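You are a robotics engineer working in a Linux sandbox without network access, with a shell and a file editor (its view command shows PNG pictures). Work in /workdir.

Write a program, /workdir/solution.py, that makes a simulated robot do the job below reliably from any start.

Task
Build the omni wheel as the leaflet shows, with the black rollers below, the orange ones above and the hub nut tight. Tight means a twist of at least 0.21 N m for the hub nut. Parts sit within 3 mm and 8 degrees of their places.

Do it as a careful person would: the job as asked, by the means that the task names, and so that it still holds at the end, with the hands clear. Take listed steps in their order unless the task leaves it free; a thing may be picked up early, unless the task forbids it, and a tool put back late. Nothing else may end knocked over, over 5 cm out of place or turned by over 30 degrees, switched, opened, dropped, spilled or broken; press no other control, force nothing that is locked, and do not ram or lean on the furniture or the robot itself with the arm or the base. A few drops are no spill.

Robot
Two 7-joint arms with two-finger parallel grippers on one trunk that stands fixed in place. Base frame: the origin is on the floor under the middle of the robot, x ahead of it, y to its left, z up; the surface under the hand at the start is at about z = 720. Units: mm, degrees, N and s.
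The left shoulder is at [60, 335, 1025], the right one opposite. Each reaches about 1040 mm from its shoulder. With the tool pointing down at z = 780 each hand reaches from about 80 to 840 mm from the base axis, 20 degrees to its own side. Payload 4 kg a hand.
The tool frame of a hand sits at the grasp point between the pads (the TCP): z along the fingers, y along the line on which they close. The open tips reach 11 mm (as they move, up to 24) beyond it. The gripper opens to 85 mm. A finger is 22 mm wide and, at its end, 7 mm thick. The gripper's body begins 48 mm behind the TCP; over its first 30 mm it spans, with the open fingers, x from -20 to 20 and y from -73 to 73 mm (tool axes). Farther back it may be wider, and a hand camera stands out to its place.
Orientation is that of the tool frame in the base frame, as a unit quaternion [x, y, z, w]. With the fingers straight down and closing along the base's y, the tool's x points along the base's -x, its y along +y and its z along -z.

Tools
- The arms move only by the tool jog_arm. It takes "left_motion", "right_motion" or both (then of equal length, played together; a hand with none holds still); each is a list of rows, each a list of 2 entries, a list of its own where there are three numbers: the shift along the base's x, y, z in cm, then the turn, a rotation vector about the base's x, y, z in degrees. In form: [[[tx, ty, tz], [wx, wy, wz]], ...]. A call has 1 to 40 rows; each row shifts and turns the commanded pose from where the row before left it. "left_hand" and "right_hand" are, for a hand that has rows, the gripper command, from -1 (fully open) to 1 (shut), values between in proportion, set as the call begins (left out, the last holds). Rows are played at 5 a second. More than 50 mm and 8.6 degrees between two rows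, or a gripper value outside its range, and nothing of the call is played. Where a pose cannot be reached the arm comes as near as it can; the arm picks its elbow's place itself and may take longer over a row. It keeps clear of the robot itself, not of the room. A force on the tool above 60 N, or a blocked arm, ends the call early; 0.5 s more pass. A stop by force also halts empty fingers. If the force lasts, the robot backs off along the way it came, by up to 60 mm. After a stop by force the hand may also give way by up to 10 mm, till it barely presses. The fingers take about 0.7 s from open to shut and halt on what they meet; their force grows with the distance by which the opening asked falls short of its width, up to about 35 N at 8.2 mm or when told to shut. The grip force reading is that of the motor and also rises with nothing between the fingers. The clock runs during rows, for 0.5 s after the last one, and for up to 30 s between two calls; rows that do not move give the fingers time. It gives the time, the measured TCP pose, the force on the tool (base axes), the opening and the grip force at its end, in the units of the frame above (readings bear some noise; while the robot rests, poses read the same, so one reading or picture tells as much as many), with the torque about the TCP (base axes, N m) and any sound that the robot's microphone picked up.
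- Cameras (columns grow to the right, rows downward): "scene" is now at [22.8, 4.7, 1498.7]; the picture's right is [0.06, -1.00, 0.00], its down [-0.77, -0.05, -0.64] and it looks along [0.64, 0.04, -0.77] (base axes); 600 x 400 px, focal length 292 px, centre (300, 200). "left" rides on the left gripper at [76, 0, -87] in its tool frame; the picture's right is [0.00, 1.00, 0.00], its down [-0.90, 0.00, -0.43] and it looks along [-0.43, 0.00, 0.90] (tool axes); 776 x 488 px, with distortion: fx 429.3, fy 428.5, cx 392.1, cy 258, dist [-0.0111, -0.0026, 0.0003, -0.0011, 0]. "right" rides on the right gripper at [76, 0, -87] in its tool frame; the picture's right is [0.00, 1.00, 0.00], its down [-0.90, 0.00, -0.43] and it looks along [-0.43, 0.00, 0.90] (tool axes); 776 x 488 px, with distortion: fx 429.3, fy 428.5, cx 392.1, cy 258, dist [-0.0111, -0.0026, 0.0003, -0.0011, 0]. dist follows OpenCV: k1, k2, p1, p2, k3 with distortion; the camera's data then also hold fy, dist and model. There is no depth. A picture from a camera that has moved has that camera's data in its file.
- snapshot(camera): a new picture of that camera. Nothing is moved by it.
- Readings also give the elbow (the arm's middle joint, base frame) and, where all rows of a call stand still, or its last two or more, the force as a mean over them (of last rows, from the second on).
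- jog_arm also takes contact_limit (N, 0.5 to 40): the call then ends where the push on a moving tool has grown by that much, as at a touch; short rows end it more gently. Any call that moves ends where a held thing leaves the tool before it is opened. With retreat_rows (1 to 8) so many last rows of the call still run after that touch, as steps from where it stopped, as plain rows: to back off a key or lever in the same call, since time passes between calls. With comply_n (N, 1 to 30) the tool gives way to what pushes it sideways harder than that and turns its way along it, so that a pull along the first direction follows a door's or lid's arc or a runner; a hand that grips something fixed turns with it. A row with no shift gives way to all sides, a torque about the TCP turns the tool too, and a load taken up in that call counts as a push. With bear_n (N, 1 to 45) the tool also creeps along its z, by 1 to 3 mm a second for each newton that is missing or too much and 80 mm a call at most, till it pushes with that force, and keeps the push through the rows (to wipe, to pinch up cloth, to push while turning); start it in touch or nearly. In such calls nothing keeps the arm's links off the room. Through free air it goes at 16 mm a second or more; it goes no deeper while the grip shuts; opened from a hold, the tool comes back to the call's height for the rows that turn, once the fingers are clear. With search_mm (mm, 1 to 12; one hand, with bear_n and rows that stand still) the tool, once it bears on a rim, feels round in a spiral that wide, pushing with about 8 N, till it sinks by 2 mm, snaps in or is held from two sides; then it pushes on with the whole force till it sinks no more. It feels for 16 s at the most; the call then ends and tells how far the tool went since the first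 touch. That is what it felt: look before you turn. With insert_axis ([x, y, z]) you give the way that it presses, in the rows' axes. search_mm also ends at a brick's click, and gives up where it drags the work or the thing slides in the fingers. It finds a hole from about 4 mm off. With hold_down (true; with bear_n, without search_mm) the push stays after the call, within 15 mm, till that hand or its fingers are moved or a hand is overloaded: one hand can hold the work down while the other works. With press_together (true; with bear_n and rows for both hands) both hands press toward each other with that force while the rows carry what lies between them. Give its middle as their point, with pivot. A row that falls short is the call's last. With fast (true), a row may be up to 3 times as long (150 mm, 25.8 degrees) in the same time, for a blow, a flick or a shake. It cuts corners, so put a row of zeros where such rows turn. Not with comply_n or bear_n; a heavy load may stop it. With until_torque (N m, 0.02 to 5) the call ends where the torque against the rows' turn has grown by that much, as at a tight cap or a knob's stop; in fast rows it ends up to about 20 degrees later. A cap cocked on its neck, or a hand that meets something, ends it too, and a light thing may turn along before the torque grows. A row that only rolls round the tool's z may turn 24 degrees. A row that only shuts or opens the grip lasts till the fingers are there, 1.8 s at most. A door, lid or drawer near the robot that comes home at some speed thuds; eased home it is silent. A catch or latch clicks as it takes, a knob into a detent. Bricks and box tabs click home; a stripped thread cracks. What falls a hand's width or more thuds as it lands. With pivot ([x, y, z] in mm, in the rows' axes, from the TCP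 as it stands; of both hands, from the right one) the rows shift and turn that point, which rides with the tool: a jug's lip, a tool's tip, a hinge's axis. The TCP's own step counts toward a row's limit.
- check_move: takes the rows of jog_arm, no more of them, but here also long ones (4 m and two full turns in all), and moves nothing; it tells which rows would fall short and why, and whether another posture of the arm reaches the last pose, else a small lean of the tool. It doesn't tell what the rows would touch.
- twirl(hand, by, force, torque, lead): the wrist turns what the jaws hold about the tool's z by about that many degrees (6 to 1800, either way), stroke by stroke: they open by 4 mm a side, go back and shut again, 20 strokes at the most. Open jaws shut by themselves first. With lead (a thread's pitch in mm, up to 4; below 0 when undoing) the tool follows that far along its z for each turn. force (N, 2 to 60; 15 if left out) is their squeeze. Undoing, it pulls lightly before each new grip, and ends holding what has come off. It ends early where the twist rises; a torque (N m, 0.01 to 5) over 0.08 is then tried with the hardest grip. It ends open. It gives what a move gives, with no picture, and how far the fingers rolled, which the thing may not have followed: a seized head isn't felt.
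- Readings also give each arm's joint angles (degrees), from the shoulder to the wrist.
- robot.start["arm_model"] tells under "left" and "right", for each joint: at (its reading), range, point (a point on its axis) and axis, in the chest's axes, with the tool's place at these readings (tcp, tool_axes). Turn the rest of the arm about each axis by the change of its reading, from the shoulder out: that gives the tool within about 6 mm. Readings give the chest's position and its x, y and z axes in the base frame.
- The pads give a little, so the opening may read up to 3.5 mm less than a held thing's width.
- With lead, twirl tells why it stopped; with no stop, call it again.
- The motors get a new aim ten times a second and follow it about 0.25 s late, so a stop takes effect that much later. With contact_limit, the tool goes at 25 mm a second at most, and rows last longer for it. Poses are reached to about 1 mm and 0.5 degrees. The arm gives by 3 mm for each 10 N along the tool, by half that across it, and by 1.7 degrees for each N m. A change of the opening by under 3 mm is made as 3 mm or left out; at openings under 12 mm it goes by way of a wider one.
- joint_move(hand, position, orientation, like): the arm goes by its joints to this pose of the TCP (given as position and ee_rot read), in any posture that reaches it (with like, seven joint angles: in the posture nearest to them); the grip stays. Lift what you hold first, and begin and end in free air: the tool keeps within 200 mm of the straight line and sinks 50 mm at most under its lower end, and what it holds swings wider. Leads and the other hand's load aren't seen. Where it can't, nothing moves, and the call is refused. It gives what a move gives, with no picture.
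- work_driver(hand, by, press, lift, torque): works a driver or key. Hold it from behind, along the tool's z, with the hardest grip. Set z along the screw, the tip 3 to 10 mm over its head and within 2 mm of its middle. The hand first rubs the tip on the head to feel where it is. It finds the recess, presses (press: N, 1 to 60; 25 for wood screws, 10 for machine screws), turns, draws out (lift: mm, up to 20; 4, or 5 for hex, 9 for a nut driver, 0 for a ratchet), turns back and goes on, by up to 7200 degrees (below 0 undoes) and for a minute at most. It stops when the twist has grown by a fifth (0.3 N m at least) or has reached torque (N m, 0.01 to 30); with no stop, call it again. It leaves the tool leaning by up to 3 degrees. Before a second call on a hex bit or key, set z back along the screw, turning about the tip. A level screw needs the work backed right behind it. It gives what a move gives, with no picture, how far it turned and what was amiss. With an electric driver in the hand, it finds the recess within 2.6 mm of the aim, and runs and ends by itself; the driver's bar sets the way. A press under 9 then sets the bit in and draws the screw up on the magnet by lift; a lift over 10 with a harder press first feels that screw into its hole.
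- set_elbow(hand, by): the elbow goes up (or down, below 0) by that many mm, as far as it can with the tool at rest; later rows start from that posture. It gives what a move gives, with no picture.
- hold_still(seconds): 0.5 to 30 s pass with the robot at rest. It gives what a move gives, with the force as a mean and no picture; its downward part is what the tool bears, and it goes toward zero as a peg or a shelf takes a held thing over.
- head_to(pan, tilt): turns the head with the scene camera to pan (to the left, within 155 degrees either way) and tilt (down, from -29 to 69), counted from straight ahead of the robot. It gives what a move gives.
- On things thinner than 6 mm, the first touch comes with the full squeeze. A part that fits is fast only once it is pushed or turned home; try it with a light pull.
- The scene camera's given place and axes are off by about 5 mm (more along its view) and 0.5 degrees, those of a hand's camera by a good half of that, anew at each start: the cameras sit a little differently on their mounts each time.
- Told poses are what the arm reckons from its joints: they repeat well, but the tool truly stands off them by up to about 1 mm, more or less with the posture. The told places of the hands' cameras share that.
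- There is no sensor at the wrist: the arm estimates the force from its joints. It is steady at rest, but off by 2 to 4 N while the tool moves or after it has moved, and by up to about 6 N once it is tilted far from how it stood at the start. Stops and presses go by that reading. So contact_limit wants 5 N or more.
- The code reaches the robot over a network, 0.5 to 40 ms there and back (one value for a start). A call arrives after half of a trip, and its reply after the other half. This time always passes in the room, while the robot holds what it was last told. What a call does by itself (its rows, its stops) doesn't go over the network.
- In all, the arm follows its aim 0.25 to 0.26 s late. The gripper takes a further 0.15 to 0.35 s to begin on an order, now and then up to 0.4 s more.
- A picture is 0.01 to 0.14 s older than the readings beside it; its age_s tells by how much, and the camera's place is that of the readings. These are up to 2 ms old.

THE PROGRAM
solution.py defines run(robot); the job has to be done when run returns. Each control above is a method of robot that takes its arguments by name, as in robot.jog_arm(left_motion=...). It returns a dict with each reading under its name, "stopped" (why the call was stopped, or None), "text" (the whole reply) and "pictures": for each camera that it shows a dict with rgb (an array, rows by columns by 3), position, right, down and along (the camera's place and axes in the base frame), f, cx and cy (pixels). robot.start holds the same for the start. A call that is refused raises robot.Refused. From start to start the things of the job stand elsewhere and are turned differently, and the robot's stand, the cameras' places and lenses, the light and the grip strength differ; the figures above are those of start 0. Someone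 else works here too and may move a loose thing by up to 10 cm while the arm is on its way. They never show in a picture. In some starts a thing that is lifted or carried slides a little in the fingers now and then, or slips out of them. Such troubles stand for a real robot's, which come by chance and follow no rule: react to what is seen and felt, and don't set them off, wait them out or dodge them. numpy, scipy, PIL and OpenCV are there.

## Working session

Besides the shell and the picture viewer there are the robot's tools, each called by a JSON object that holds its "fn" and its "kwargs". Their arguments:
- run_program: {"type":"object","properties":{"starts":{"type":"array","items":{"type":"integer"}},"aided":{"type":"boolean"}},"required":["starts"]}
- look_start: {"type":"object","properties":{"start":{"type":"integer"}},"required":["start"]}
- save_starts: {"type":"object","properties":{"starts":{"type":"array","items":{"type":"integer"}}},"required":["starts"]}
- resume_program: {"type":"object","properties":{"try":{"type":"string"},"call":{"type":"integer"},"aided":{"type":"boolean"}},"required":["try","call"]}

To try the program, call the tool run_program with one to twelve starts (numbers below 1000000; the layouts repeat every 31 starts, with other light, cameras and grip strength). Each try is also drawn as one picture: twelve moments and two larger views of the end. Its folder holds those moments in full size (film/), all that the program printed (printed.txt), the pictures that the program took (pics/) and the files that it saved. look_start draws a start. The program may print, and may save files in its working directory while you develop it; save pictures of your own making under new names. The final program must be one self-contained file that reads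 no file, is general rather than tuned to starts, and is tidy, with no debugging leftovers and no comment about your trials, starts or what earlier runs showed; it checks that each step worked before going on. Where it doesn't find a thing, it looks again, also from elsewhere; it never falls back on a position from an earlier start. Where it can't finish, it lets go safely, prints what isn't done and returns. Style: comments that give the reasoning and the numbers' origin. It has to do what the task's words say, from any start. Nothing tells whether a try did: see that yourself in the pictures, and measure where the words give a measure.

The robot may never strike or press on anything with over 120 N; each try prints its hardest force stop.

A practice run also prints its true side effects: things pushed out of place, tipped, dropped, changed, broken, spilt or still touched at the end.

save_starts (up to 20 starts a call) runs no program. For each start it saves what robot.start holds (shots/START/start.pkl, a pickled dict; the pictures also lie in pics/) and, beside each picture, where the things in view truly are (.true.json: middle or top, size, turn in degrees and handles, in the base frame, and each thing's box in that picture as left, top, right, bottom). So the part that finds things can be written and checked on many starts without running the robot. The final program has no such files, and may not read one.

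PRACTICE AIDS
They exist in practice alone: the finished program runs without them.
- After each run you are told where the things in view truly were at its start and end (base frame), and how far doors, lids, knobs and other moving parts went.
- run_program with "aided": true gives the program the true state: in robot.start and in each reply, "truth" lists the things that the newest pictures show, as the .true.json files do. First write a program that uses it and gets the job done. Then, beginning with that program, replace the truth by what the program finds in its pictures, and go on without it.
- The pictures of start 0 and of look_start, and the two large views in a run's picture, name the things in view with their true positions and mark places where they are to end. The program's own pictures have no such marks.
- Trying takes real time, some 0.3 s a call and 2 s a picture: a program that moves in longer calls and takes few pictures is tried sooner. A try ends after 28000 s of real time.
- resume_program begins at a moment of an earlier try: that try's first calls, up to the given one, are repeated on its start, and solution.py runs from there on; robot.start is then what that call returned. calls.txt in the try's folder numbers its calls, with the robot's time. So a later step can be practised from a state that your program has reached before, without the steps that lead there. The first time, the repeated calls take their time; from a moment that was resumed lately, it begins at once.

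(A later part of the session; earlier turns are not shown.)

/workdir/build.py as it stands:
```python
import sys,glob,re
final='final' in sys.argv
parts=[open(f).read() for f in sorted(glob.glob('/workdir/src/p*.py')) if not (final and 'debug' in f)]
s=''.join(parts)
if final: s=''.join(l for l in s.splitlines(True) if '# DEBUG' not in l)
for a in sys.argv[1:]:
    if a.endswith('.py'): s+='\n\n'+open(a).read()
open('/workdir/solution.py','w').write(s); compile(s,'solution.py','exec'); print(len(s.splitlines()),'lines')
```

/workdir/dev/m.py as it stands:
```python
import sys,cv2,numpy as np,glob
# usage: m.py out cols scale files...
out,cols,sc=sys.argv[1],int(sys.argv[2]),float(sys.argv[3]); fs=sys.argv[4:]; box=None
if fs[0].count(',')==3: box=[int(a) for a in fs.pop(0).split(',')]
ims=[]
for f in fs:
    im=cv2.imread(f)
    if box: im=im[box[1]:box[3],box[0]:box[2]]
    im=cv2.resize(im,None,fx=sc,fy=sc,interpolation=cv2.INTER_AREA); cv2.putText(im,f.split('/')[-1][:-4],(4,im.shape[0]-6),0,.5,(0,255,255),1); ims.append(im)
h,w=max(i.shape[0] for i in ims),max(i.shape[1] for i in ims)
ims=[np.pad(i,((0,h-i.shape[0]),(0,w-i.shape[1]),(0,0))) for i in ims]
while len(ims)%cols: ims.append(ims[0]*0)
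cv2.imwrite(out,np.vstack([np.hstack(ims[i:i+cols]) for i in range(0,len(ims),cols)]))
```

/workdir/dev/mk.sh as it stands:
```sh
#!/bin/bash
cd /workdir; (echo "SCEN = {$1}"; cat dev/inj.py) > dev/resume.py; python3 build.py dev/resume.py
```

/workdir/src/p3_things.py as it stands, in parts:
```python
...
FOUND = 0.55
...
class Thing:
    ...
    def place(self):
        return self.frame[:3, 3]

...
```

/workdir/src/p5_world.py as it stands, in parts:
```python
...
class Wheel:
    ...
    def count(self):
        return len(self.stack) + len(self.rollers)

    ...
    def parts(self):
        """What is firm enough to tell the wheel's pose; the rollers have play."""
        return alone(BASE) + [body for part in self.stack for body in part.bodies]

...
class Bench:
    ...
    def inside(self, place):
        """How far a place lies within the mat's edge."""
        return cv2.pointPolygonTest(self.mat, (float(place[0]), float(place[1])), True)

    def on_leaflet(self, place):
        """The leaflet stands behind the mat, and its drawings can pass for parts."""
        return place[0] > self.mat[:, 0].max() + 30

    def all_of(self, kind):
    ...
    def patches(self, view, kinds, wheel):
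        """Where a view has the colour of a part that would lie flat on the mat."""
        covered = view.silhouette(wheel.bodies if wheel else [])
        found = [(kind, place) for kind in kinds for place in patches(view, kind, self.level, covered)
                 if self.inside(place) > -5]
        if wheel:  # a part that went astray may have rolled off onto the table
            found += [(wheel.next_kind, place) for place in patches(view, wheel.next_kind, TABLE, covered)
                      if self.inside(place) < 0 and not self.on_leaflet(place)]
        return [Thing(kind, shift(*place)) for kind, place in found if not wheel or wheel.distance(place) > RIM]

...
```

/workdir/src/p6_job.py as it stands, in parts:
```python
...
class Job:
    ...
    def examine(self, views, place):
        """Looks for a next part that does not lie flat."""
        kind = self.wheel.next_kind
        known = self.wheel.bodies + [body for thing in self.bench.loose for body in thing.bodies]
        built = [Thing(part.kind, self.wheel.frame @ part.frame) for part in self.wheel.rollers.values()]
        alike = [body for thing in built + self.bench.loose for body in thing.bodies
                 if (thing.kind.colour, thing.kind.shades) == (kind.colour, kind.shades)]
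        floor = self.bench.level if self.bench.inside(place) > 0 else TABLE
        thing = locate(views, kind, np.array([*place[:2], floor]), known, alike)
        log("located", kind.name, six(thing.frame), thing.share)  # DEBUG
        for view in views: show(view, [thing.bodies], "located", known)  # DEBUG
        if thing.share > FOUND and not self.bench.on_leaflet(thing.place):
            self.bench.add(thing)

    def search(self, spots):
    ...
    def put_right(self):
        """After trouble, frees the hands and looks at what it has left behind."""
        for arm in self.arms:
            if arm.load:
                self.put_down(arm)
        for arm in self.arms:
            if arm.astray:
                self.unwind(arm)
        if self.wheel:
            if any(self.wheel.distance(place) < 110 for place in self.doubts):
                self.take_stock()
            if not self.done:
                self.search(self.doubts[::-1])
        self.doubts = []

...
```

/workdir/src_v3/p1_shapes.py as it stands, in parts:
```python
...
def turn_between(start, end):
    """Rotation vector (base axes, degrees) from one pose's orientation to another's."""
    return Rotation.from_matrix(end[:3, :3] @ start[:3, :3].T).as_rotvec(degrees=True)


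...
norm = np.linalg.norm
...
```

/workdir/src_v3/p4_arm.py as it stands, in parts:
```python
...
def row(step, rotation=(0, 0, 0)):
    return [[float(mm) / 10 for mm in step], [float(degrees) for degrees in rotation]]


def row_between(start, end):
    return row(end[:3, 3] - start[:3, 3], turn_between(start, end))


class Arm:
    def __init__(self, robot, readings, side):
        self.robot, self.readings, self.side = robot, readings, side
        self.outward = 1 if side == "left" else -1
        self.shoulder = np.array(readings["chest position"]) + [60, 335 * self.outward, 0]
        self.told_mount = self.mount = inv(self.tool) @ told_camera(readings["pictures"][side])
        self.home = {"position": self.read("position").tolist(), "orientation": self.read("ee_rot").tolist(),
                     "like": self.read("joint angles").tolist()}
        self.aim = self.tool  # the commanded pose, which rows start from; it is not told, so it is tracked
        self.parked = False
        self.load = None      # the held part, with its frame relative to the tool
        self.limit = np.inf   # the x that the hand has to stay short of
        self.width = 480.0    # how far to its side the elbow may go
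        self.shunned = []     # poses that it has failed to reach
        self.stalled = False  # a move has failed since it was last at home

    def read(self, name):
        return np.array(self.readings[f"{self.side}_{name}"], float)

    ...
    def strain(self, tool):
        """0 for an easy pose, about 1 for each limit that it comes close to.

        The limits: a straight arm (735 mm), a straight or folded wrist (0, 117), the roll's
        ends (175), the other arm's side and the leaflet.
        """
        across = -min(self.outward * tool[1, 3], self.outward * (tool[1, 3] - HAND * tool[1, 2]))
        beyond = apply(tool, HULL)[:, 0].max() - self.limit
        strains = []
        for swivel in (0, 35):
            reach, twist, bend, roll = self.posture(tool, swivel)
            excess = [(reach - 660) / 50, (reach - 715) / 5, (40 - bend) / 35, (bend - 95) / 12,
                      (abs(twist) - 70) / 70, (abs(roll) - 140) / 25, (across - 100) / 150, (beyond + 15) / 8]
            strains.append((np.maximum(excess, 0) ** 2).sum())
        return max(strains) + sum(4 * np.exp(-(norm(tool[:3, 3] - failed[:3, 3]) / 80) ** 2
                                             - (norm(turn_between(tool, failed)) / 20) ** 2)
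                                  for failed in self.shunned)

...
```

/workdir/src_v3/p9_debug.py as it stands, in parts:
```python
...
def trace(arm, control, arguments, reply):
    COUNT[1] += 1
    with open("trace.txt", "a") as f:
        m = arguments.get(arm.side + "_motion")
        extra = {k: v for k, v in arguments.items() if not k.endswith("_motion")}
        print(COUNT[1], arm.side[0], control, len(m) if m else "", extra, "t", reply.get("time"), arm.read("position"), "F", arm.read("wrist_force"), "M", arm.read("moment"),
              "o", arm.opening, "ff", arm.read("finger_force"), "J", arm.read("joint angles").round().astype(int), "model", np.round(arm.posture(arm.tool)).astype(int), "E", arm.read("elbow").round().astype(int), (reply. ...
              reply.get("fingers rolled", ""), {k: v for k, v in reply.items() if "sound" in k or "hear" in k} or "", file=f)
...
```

```bash
cd /workdir/runs/045_start42; grep -n -E "^(38[0-9]|39[0-9]|40[0-9]|41[0-2]) " trace.txt | cut -c1-260; python3 ../../dev/m.py /tmp/a.png 2 0.5 v324_notice2.jpg v369_notice25.jpg v375_located26.jpg v375_located27.jpg
```

```text
77:380 r jog_arm 18 {'right_hand': -1.0} t 814.9 [571.6 -47.8 932.3] F [1.1 0.1 0.4] M [ 0.01  0.05 -0.12] o 85.3 ff 0.1 J [ 20  43 -22  68  21  71 107] model [613 -20  71 107] E [ 329 -239 1335]   
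78:381 r snapshot  {'camera': 'right'} t None [571.6 -47.8 932.3] F [1.1 0.1 0.4] M [ 0.01  0.05 -0.12] o 85.3 ff 0.1 J [ 20  43 -22  68  21  71 107] model [613 -20  71 107] E [ 329 -239 1335]   
79:382 r jog_arm 16 {'right_hand': -1.0} t 822.5 [527.3  99.2 982.6] F [ 1.3  0.4 -1.5] M [ 0.03  0.06 -0.09] o 85.3 ff 0.1 J [ 21  40 -22  70  -7  58  57] model [607   7  58  56] E [ 310 -240 1351]   
80:383 r snapshot  {'camera': 'right'} t None [527.3  99.2 982.6] F [ 1.3  0.4 -1.5] M [ 0.03  0.06 -0.09] o 85.3 ff 0.1 J [ 21  40 -22  70  -7  58  57] model [607   7  58  56] E [ 310 -240 1351]   
81:384 r jog_arm 13 {'right_hand': -1.0} t 826.0 [ 503.  -211.9  982.5] F [0.8 0.4 0.3] M [ 0.04  0.02 -0.1 ] o 85.3 ff 0.2 J [-15  19 -20 103 -21  51  79] model [464  11  49  69] E [ 189 -371 1423]   
82:385 r jog_arm 8 {} t 828.1 [ 491.8 -350.7  982.6] F [ 1.2  1.8 -0.5] M [-0.09  0.02 -0.16] o 85.3 ff 0.1 J [-32  18 -15 104 -25  56  92] model [455  14  52  81] E [ 165 -402 1426]   
83:386 r snapshot  {'camera': 'right'} t None [ 491.8 -350.7  982.6] F [ 1.2  1.8 -0.5] M [-0.09  0.02 -0.16] o 85.3 ff 0.1 J [-32  18 -15 104 -25  56  92] model [455  14  52  81] E [ 165 -402 1426]   
84:387 r jog_arm 13 {'right_hand': -1.0} t 831.8 [ 226.2 -247.6  892.6] F [ 2.1 -0.6 -0.9] M [ 0.    0.27 -0.06] o 85.3 ff 0.1 J [ -3   0 -31 140   2  41  30] model [265 -17  43   7] E [  60 -336 1446]   
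85:388 r jog_arm 5 {} t 833.3 [ 197.1 -235.7  882.8] F [ 1.  -0.1  0.4] M [-0.12  0.2  -0.03] o 85.3 ff 0.1 J [  2   2 -36 142   4  41  18] model [255 -18  43  -3] E [  71 -336 1445]   
86:389 r snapshot  {'camera': 'right'} t None [ 197.1 -235.7  882.8] F [ 1.  -0.1  0.4] M [-0.12  0.2  -0.03] o 85.3 ff 0.1 J [  2   2 -36 142   4  41  18] model [255 -18  43  -3] E [  71 -336 1445]   
87:390 r jog_arm 18 {'right_hand': -1.0} t 836.5 [ 183.5 -238.7  885. ] F [ 1.7 -1.   0.4] M [ 0.14  0.04 -0.25] o 85.3 ff 0.0 J [-44 -12 -72 145 -12  41  83] model [239 -20  42  31] E [ -13 -273 1435]   
88:391 r jog_arm 8 {} t 838.6 [ 183.1 -237.9  967. ] F [ 1.5 -0.5 -0.6] M [-0.1   0.07 -0.18] o 85.3 ff 0.1 J [-27 -25 -44 134 -14  66  94] model [302 -12  64  39] E [-104 -255 1405]   
89:392 r joint_move  {'hand': 'right', 'position': [425.1, -175.7, 1071.5], 'orientation': [0.0, 1.0, 0.001, 0.0], 'like': [-12.3, 17.3, -47.4, 87.1, 12.7, 81.1, 144.3]} t 841.9 [ 425.1 -174.9 1071. ] F [-0.5  0.6 -0.5] M [-0.26 -0.21 -0.1 ] o 85.3 ff 0.1 J [-
90:393 r jog_arm 14 {'right_hand': -1.0} t 845.2 [ 237.2 -289.2  991.5] F [ 0.6  0.9 -0.5] M [ 0.02  0.05 -0.1 ] o 85.3 ff 0.1 J [-45  -3 -28 124 -17  75 150] model [350   9  71 131] E [  40 -319 1445]   
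91:394 r jog_arm 5 {} t 846.7 [ 218.8 -301.1  983. ] F [ 0.  -0.5 -0.6] M [-0.03  0.01 -0.12] o 85.3 ff 0.1 J [-47  -2 -25 127 -16  75 149] model [336  10  71 132] E [  43 -320 1445]   
92:395 r snapshot  {'camera': 'right'} t None [ 218.8 -301.1  983. ] F [ 0.  -0.5 -0.6] M [-0.03  0.01 -0.12] o 85.3 ff 0.1 J [-47  -2 -25 127 -16  75 149] model [336  10  71 132] E [  43 -320 1445]   
93:396 r jog_arm 14 {'right_hand': -1.0} t 879.7 [ 175.8 -277.2  965.1] F [ 0.9  0.9 -1.1] M [-0.13  0.15 -0.07] o 85.3 ff 0.1 J [  7 -13  16 137 -13  68 134] model [287   9  65 122] E [ -33 -348 1435]   
94:397 r jog_arm 4 {} t 881.1 [ 176.1 -277.4  967.1] F [ 1.2  1.4 -1.1] M [-0.05  0.15 -0.13] o 85.3 ff 0.1 J [  7 -13  16 137 -13  68 134] model [289   9  66 122] E [ -34 -348 1435]   
95:398 r joint_move  {'hand': 'right', 'position': [425.1, -175.7, 1071.5], 'orientation': [0.0, 1.0, 0.001, 0.0], 'like': [-12.3, 17.3, -47.4, 87.1, 12.7, 81.1, 144.3]} t 884.6 [ 425.  -175.9 1071.4] F [ 0.9 -0.5 -1.4] M [-0.15  0.11 -0.05] o 85.3 ff 0.1 J [-
96:399 r jog_arm 14 {'right_hand': -1.0} t 887.9 [ 259.2 -290.1 1012.3] F [ 1.2  1.3 -0.3] M [-0.16  0.12 -0.04] o 85.3 ff 0.1 J [-41 -12 -22 125 -21  73 148] model [350   8  67 124] E [ -10 -276 1436]   
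97:400 r jog_arm 9 {} t 891.7 [ 175.9 -348.4  982.4] F [ 1.3  0.6 -0.1] M [-0.07  0.08  0.02] o 85.3 ff 0.0 J [-18 -12  28 135 -12  74 140] model [301  11  73 133] E [ -25 -309 1436]   
98:401 r snapshot  {'camera': 'right'} t None [ 175.9 -348.4  982.4] F [ 1.3  0.6 -0.1] M [-0.07  0.08  0.02] o 85.3 ff 0.0 J [-18 -12  28 135 -12  74 140] model [301  11  73 133] E [ -25 -309 1436]   
99:402 r jog_arm 16 {'right_hand': -1.0} t 922.6 [ 175.9 -348.4  982.4] F [ 1.2  0.7 -0.2] M [-0.07  0.08  0.02] o 85.3 ff 0.1 J [-18 -12  28 135 -12  74 140] model [301  11  73 133] E [ -25 -309 1436]   
100:403 r jog_arm 4 {} t 924.0 [ 175.9 -348.4  982.4] F [ 1.3  0.4 -0.1] M [-0.02  0.09  0.02] o 85.3 ff 0.1 J [-18 -12  28 135 -12  74 140] model [301  11  73 133] E [ -25 -309 1436]   
101:404 r joint_move  {'hand': 'right', 'position': [425.1, -175.7, 1071.5], 'orientation': [0.0, 1.0, 0.001, 0.0], 'like': [-12.3, 17.3, -47.4, 87.1, 12.7, 81.1, 144.3]} t 928.0 [ 425.3 -175.6 1071.9] F [ 0.6  0.6 -2.3] M [-0.2   0.14 -0.14] o 85.3 ff 0.0 J [
102:405 r jog_arm 14 {'right_hand': -1.0} t 931.4 [ 275.2 -298.5 1024.5] F [1.6 0.1 1.1] M [-0.13  0.16  0.06] o 85.3 ff 0.0 J [-39 -17 -20 125 -20  70 143] model [351   4  64 114] E [ -41 -256 1426]   
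103:406 r jog_arm 13 {} t 934.5 [ 167.9 -386.4  990.8] F [ 1.5  0.1 -0.8] M [-0.06  0.16 -0.11] o 85.3 ff 0.0 J [-34 -18  28 135 -11  73 136] model [299  12  73 135] E [ -52 -262 1425]   
104:407 r jog_arm 4 {} t 935.8 [ 168.  -386.3  990.9] F [ 1.3  0.2 -0.5] M [-0.07  0.14 -0.11] o 85.3 ff 0.0 J [-34 -19  28 135 -11  73 136] model [299  12  73 135] E [ -52 -262 1425]   
105:408 r joint_move  {'hand': 'right', 'position': [425.1, -175.7, 1071.5], 'orientation': [0.0, 1.0, 0.001, 0.0], 'like': [-12.3, 17.3, -47.4, 87.1, 12.7, 81.1, 144.3]} t 939.9 [ 425.  -175.9 1071.3] F [ 1.6  0.5 -1.7] M [-0.21  0.18 -0.21] o 85.3 ff 0.0 J [
106:409 r jog_arm 14 {'right_hand': -1.0} t 943.2 [ 299.  -256.5 1037.6] F [ 2.1 -0.3 -1. ] M [-0.06  0.26 -0.19] o 85.3 ff 0.1 J [-26 -17 -32 120  -9  65 108] model [377 -14  66  71] E [ -55 -282 1427]   
107:410 r jog_arm 13 {} t 948.6 [ 177.2 -334.9 1004.3] F [ 1.8  0.8 -1.1] M [-0.09  0.12 -0.16] o 85.3 ff 0.1 J [ 22 -46   4 140   9  68  23] model [272  -5  67  31] E [-218 -447 1318]   
108:411 r jog_arm 12 {'right_hand': -1.0} t 949.6 [ 177.3 -334.9 1004.3] F [ 2.   0.5 -1.2] M [-0.06  0.15 -0.15] o 85.3 ff 0.0 J [ 22 -46   4 140   9  68  23] model [273  -5  67  31] E [-218 -447 1319]   
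109:412 r jog_arm 4 {} t 950.9 [ 177.4 -334.9 1004.3] F [ 2.1  0.5 -0.9] M [-0.06  0.18 -0.15] o 85.3 ff 0.2 J [ 22 -46   4 140   9  68  23] model [273  -5  67  31] E [-218 -447 1319]   
```

View /tmp/a.png

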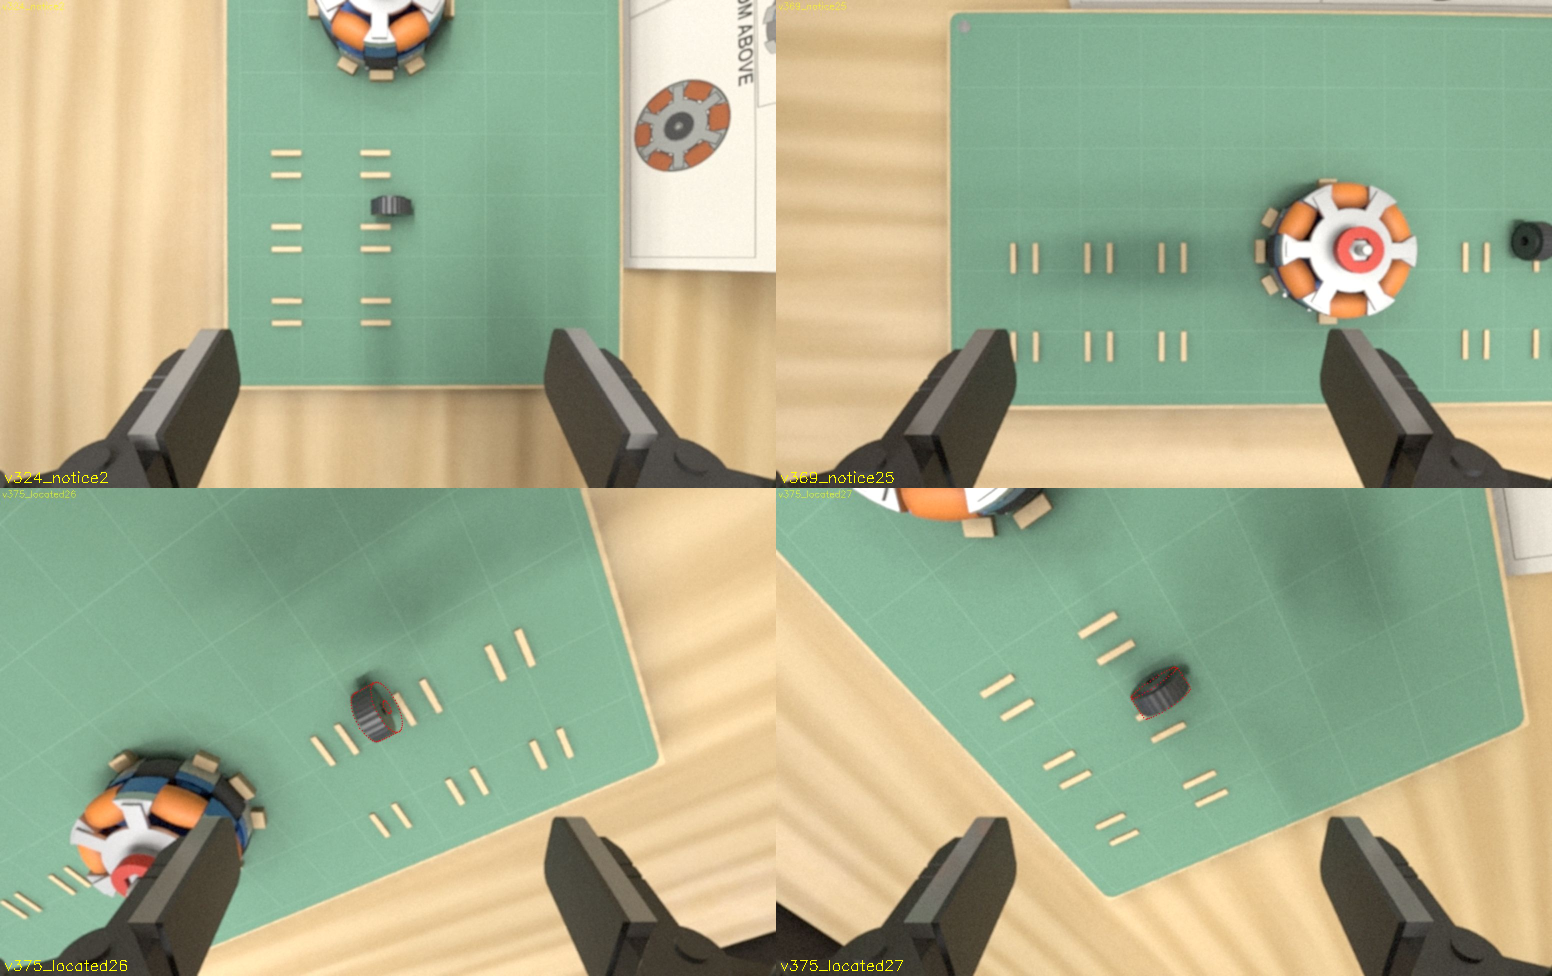

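```bash
cd /workdir; python3 - <<'E'
import re
def sub(f, a, b):
    s=open(f).read(); assert s.count(a)==1,(f,a,s.count(a)); open(f,'w').write(s.replace(a,b))
sub('src/p4_arm.py','''    return row(end[:3, 3] - start[:3, 3], turn_between(start, end))
''','''    return row(end[:3, 3] - start[:3, 3], turn_between(start, end))


def cut_up(rows):
    """A row may shift by 5 cm and turn by 8.6 degrees at the most."""
    counts = [1 + int(max(norm(step) / 4.9, norm(rotation) / 8.5)) for step, rotation in rows]
    return [(np.array(whole) / count).tolist() for whole, count in zip(rows, counts) for _ in range(count)]
''')
sub('src/p4_arm.py','''        self.parked = False
        stopped = None
        while rows''','''        self.parked = False
        rows, stopped = cut_up(rows), None
        while rows''')
sub('src/p4_arm.py','''        The limits: a straight arm (735 mm), a straight or folded wrist (0, 117), the roll's
        ends (175), the other arm's side and the leaflet.''','''        The limits: a straight or folded arm (735, 240 mm), a straight or folded wrist (0, 117), the
        roll's ends (175), the other arm's side and the leaflet.''')
sub('src/p4_arm.py','''            excess = [(reach - 660) / 50, (reach - 715) / 5, (40 - bend) / 35, (bend - 95) / 12,
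                      (abs(twist) - 70) / 70, (abs(roll) - 140) / 25, (across - 100) / 150, (beyond + 15) / 8]''',
'''            excess = [(reach - 660) / 50, (reach - 715) / 5, (330 - reach) / 40, (40 - bend) / 35, (bend - 95) / 12,
                      (abs(twist) - 70) / 70, (abs(roll) - 140) / 25, (across - 100) / 150, (beyond + 15) / 8]''')
sub('src/p5_world.py','''    def on_leaflet(self, place):
        """The leaflet stands behind the mat, and its drawings can pass for parts."""
        return place[0] > self.mat[:, 0].max() + 30
''','''    def may_hold(self, place):
        """Whether a part could lie there. Farther out, the leaflet's drawings and the dark floor can pass for one."""
        return self.inside(place) > -120 and place[0] < self.mat[:, 0].max() + 30
''')
sub('src/p5_world.py','if self.inside(place) < 0 and not self.on_leaflet(place)]','if self.inside(place) < 0 and self.may_hold(place)]')
sub('src/p6_job.py','if thing.share > FOUND and not self.bench.on_leaflet(thing.place):','if thing.share > FOUND and self.bench.may_hold(thing.place):')
sub('src/p6_job.py','self.search(self.doubts[::-1])','self.search(filter(self.bench.may_hold, self.doubts[::-1]))')
E
grep -n "on_leaflet" src/*.py; python3 - <<'E'
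import glob,re,numpy as np
# smallest shoulder-wrist distances used in whole runs
r=[]
for f in glob.glob('/workdir/runs/02[04]_*/trace.txt'):
    v=[int(m.group(1)) for m in re.finditer(r'model \[ *(\d+)',open(f).read())]
    r.append(min(v))
print(sorted(r))
E
dev/mk.sh '("024_start42",303):("onedge(job,(600,-220))",1)'
```

```text
[332, 345, 346, 352, 361, 369, 376, 385, 386, 386, 386, 386, 386, 387, 387, 387, 387, 387]
1953 lines
```

{"fn": "resume_program", "kwargs": {"try": "024_start42", "call": 303}}

```text
start 42: the program crashed; ended at 676 s after 11 calls; force stops 0; side effects: none; picture: runs/046_start42/film.png
truly, at the start (base frame, mm): black roller middle [515.0, 65.0, 750.0], turned -90.0 degrees; black roller middle [515.0, 125.0, 750.0], turned -90.0 degrees; black roller middle [515.0, 185.0, 750.0], turned -90.0 degrees; black roller middle [587.0, 65.0, 750.0], turned -90.0 degrees; black roller middle [587.0, 125.0, 750.0], turned -90.0 degrees; black roller middle [587.0, 185.0, 750.0], turned -90.0 degrees; orange roller middle [515.0, -185.0, 750.0], turned -90.0 degrees; orange roller middle [515.0, -245.0, 750.0], turned -90.0 degrees; orange roller middle [515.0, -305.0, 750.0], turned -90.0 degrees; orange roller middle [587.0, -185.0, 750.0], turned -90.0 degrees; orange roller middle [587.0, -245.0, 750.0], turned -90.0 degrees; orange roller middle [587.0, -305.0, 750.0], turned -90.0 degrees; middle plate middle [697.0, 120.0, 752.0], turned -90.0 degrees; cover plate middle [697.0, -240.0, 748.0], turned -90.0 degrees; thrust collar middle [712.0, -12.0, 744.0], turned -90.0 degrees; hub nut middle [712.0, -108.0, 747.0], turned -90.0 degrees
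truly, at the end (base frame, mm): black roller middle [592.0, -101.0, 751.0], turned -90.0 degrees; black roller middle [558.0, -80.0, 751.0], turned 30.0 degrees; black roller middle [627.0, -80.0, 751.0], turned -29.0 degrees; black roller middle [558.0, -40.0, 751.0], turned 150.0 degrees; black roller middle [627.0, -40.0, 751.0], turned -149.0 degrees; orange roller middle [612.0, -95.0, 776.0], turned -60.0 degrees; orange roller middle [573.0, -26.0, 776.0], turned -60.0 degrees; orange roller middle [612.0, -26.0, 776.0], turned 60.0 degrees; orange roller middle [632.0, -60.0, 776.0], turned -179.0 degrees; orange roller middle [553.0, -60.0, 776.0], turned 179.0 degrees; orange roller middle [572.0, -95.0, 776.0], turned -120.0 degrees; middle plate middle [592.0, -60.0, 767.0], turned -90.0 degrees; cover plate middle [592.0, -60.0, 788.0], turned -91.0 degrees; thrust collar middle [592.0, -60.0, 800.0], turned -90.0 degrees; hub nut middle [706.0, -107.0, 747.0], turned -84.0 degrees; green work board middle [627.0, -60.0, 733.0], turned -90.0 degrees
scenario ('024_start42', 303) onedge(job,(600,-220)) 0.5
Traceback (most recent call last):
  File "solution.py", line 1950, in run
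    exec(what, globals(), dict(job=job))
    ~~~~^^^^^^^^^^^^^^^^^^^^^^^^^^^^^^^^
  File "<string>", line 1, in <module>
  File "solution.py", line 1931, in onedge
    job.withdraw(arm)
    ~~~~~~~~~~~~^^^^^
  File "solution.py", line 1309, in withdraw
    arm.move(self.raised(arm.aim, height), pace=20)
    ~~~~~~~~^^^^^^^^^^^^^^^^^^^^^^^^^^^^^^^^^^^^^^^
  File "solution.py", line 971, in move
    self.follow(self.straight([self.aim, *stops], pace), opening)
    ~~~~~~~~~~~^^^^^^^^^^^^^^^^^^^^^^^^^^^^^^^^^^^^^^^^^^^^^^^^^^
  File "solution.py", line 961, in follow
    stopped = self.jog(rows + easing, opening)
  File "solution.py", line 933, in jog
    raise Trouble(f"the {lost.kind.name} slipped out of the fingers", apply(self.tool, lost.place))
<run_path>.Trouble: the hub nut slipped out of the fingers
```

```bash
cd /workdir; grep -n "cut_up\|may_hold\|330 - reach" src/*.py; for r in runs/024_*; do echo $r $(grep "pick hub nut" $r/log.txt | cut -c1-70); done; cat runs/046_start42/log.txt; tail -4 runs/046_start42/trace.txt | cut -c1-250
```

```text
src/p4_arm.py:35:def cut_up(rows):
src/p4_arm.py:133:            excess = [(reach - 660) / 50, (reach - 715) / 5, (330 - reach) / 40, (40 - bend) / 35, (bend - 95) / 12,
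src/p4_arm.py:167:        rows, stopped = cut_up(rows), None
src/p5_world.py:143:    def may_hold(self, place):
src/p5_world.py:164:                      if self.inside(place) < 0 and self.may_hold(place)]
src/p6_job.py:215:        if thing.share > FOUND and self.bench.may_hold(thing.place):
src/p6_job.py:547:                self.search(filter(self.bench.may_hold, self.doubts[::-1]))
runs/024_start14 [294] pick hub nut left 0.0 [763.81 43.13 740.06 0.02 -0.02 -0. [304] pick hub nut left 0.01 [573.31 15.71 740.38 0. 0. 44.9
runs/024_start16 [321] pick hub nut right 0.0 [ 762.2 -159.54 739.83 0. -0.02 [331] pick hub nut right 0.01 [ 571.15 -185.71 738.86 0. 0.
runs/024_start17 [293] pick hub nut right 0.0 [761.51 -58.33 739.31 -0.03 -0.01 -0. [306] pick hub nut right 0.26 [571.69 -85.02 739.17 0. 0. 45.
runs/024_start42 [303] pick hub nut right 0.56 [ 711.6 -108.3 739.53 0. -0.02
runs/024_start46 [308] pick hub nut right 0.23 [ 711.86 -157.54 740.03 0. -0.02
runs/024_start9 [324] pick hub nut left 0.0 [760.92 40.51 740.14 -0.02 -0.02 -0. [333] pick hub nut left 0.0 [571.37 16.54 739.88 0. 0. 45.04
[303] pick hub nut right 0.0 [ 711.6  -108.3   739.53    0.     -0.02   -0.  ] None
[310] seen [ 711.79 -108.74  740.65   -0.02    0.03    0.  ] 0.75
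[313] gripped 31.6 [ 1.03  0.47  0.33  0.12  0.11 -0.01]
311 r jog_arm 4 {} t 671.4 [ 710.3 -114.3  787.6] F [ 0.3  0.7 -0.4] M [ 0.09 -0.2  -0.13] o 41.3 ff 0.0 J [ -2  62 -11  65 -32  49 -83] model [621  26  48 -87] E [ 430 -345 1225]   
312 r jog_arm 8 {'contact_limit': 7} t 673.5 [ 710.3 -113.9  767.9] F [ 0.   1.8 -0.4] M [-0.19 -0.08 -0.2 ] o 41.3 ff 0.0 J [ -2  64 -12  66 -32  48 -82] model [621  27  46 -85] E [ 436 -346 1213]   
313 r jog_arm 1 {'right_hand': 0.9929411764705882} t 674.6 [ 710.2 -115.1  767.8] F [-0.2  1.   0.1] M [ 0.   -0.26 -0.1 ] o 31.6 ff 28.5 J [ -2  64 -12  66 -32  48 -82] model [621  27  46 -85] E [ 436 -347 1213]   
314 r jog_arm 8 {} t 675.9 [ 710.3 -114.3  841. ] F [ 0.9  1.2 -1.5] M [ 0.08 -0.05 -0.06] o 0.0 ff 16.2 J [ -1  57 -10  64 -32  54 -86] model [624  24  52 -91] E [ 413 -341 1254] stopped in row 5 (right hand): the held thing left the tool; the comma
```

```bash
cd /workdir; dev/mk.sh '("024_start46",308):("onedge(job,(600,-270))",1)'
```

```text
1953 lines
```

{"fn": "resume_program", "kwargs": {"try": "024_start46", "call": 308}}

```text
start 46: the program ran to its end; ended at 1338 s after 332 calls; force stops 0; side effects: none; picture: runs/047_start46/film.png
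truly, at the start (base frame, mm): black roller middle [515.0, 15.0, 750.0], turned -90.0 degrees; black roller middle [515.0, 75.0, 750.0], turned -90.0 degrees; black roller middle [515.0, 135.0, 750.0], turned -90.0 degrees; black roller middle [587.0, 15.0, 750.0], turned -90.0 degrees; black roller middle [587.0, 75.0, 750.0], turned -90.0 degrees; black roller middle [587.0, 135.0, 750.0], turned -90.0 degrees; orange roller middle [515.0, -235.0, 750.0], turned -90.0 degrees; orange roller middle [515.0, -295.0, 750.0], turned -90.0 degrees; orange roller middle [515.0, -355.0, 750.0], turned -90.0 degrees; orange roller middle [587.0, -235.0, 750.0], turned -90.0 degrees; orange roller middle [587.0, -295.0, 750.0], turned -90.0 degrees; orange roller middle [587.0, -355.0, 750.0], turned -90.0 degrees; middle plate middle [697.0, 70.0, 752.0], turned -90.0 degrees; cover plate middle [697.0, -290.0, 748.0], turned -90.0 degrees; thrust collar middle [712.0, -62.0, 744.0], turned -90.0 degrees; hub nut middle [712.0, -158.0, 747.0], turned -90.0 degrees
truly, at the end (base frame, mm): black roller middle [557.0, -90.0, 751.0], turned 150.0 degrees; black roller middle [626.0, -90.0, 751.0], turned -150.0 degrees; black roller middle [592.0, -71.0, 751.0], turned -90.0 degrees; orange roller middle [632.0, -110.0, 776.0], turned -179.0 degrees; orange roller middle [552.0, -111.0, 776.0], turned 180.0 degrees; orange roller middle [611.0, -75.0, 776.0], turned 61.0 degrees; orange roller middle [571.0, -76.0, 776.0], turned -59.0 degrees; orange roller middle [572.0, -145.0, 776.0], turned -119.0 degrees; orange roller middle [613.0, -145.0, 776.0], turned -59.0 degrees; middle plate middle [592.0, -110.0, 767.0], turned -89.0 degrees; cover plate middle [592.0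, -110.0, 788.0], turned -89.0 degrees; thrust collar middle [592.0, -110.0, 800.0], turned -87.0 degrees; hub nut middle [585.0, -254.0, 756.0], turned 152.0 degrees
scenario ('024_start46', 308) onedge(job,(600,-270)) 0.3
Trying again: no hub nut is to be seen.
Trying again: no hub nut is to be seen.
Trying again: no hub nut is to be seen.
Trying again: no hub nut is to be seen.
Trying again: no hub nut is to be seen.
Trying again: no hub nut is to be seen.
Trying again: the fingers missed the hub nut.
Trying again: no hub nut is to be seen.
Trying again: no hub nut is to be seen.
Trying again: no hub nut is to be seen.
Trying again: no hub nut is to be seen.
Trying again: no hub nut is to be seen.
Trying again: no hub nut is to be seen.
Trying again: the fingers met something on the way to the hub nut.
Trying again: no hub nut is to be seen.
count 15 of 16 stuck 14
```

```bash
cd /workdir/runs/047_start46; grep -v "wheel \|shaft" log.txt | cut -c1-150 | head -60; ls | grep -E "pick|located" | grep jpg | tr '\n' ' '
```

```text
[308] pick hub nut right 0.0 [ 711.86 -157.54  740.03    0.     -0.02   -0.  ] None
[315] seen [ 711.81 -159.04  740.73   -0.05    0.01    0.  ] 0.79
[318] gripped 31.6 [ 0.24  0.33  0.62 -0.05  0.18 -0.21]
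[325] INJECT on edge
[335] located hub nut [ 599.17 -209.41  805.59   56.03  -19.43  -61.07] 0.08
[346] TROUBLE no hub nut is to be seen
[354] located hub nut [ 610.11 -110.74  758.97  -81.5   -39.89  104.3 ] 0.0
[365] TROUBLE no hub nut is to be seen
[374] located hub nut [ 617.63 -205.59  819.49   -7.24  -57.12   72.78] 0.11
[386] TROUBLE no hub nut is to be seen
[397] located hub nut [ 581.18 -213.95  812.47   11.91   50.04  -51.91] 0.06
[410] TROUBLE no hub nut is to be seen
[418] located hub nut [ 582.23 -202.8   801.92  -16.15  -64.33  122.6 ] 0.07
[429] TROUBLE no hub nut is to be seen
[439] located hub nut [ 604.83 -207.07  813.32  -16.3   -68.57   89.3 ] 0.06
[451] TROUBLE no hub nut is to be seen
[460] located hub nut [ 599.45 -264.29  755.11   72.57   52.26  -56.24] 0.58
[460] pick hub nut right 0.66 [ 599.45 -264.29  755.11   72.57   52.26  -56.24] None
[463] seen [ 599.3  -262.92  755.51   76.27   54.77  -54.85] 0.66
[466] gripped 0.0 [ 4.67 -0.91 -2.89  0.11  0.03  0.1 ]
[467] TROUBLE the fingers missed the hub nut
[480] located hub nut [ 566.26 -220.74  797.13  -41.19   79.68  -33.05] 0.23
[492] TROUBLE no hub nut is to be seen
[501] located hub nut [ 593.27 -208.7   794.53   56.95  -45.12  124.45] 0.12
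[513] TROUBLE no hub nut is to be seen
[524] located hub nut [ 578.33 -209.32  807.33  -49.05  -83.26   69.28] 0.13
[536] TROUBLE no hub nut is to be seen
[545] located hub nut [ 576.35 -210.41  798.7   -32.41  -71.73   98.56] 0.14
[558] TROUBLE no hub nut is to be seen
[568] located hub nut [ 578.3  -209.15  806.78   86.71  -39.25  -78.29] 0.13
[579] TROUBLE no hub nut is to be seen
[590] located hub nut [ 565.69 -210.94  802.7    67.88   11.01  -58.05] 0.09
[602] TROUBLE no hub nut is to be seen
[609] located hub nut [ 587.86 -247.97  756.5    93.86   29.23  -69.35] 0.71
[609] pick hub nut right 0.71 [ 587.86 -247.97  756.5    93.86   29.23  -69.35] None
[611] seen [ 588.21 -247.63  754.65   88.1    27.34  -72.07] 0.64
[613] TROUBLE the fingers met something on the way to the hub nut
[626] located hub nut [ 579.36 -209.14  807.32  -46.75  -83.59   71.93] 0.13
[638] TROUBLE no hub nut is to be seen
v315_pick.jpg v335_located8.jpg v335_located9.jpg v354_located19.jpg v354_located20.jpg v374_located30.jpg v374_located31.jpg v397_located41.jpg v397_located42.jpg v418_located52.jpg v418_located53.jpg v439_located63.jpg v439_located64.jpg v460_located70.jpg v460_located71.jpg v463_pick.jpg v480_located79.jpg v480_located80.jpg v501_located90.jpg v501_located91.jpg v524_located101.jpg v524_located102.jpg v545_located112.jpg v545_located113.jpg v568_located123.jpg v568_located124.jpg v590_located134.jpg v590_located135.jpg v609_located141.jpg v609_located142.jpg v611_pick.jpg v626_located150.jpg v626_located151.jpg 
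```

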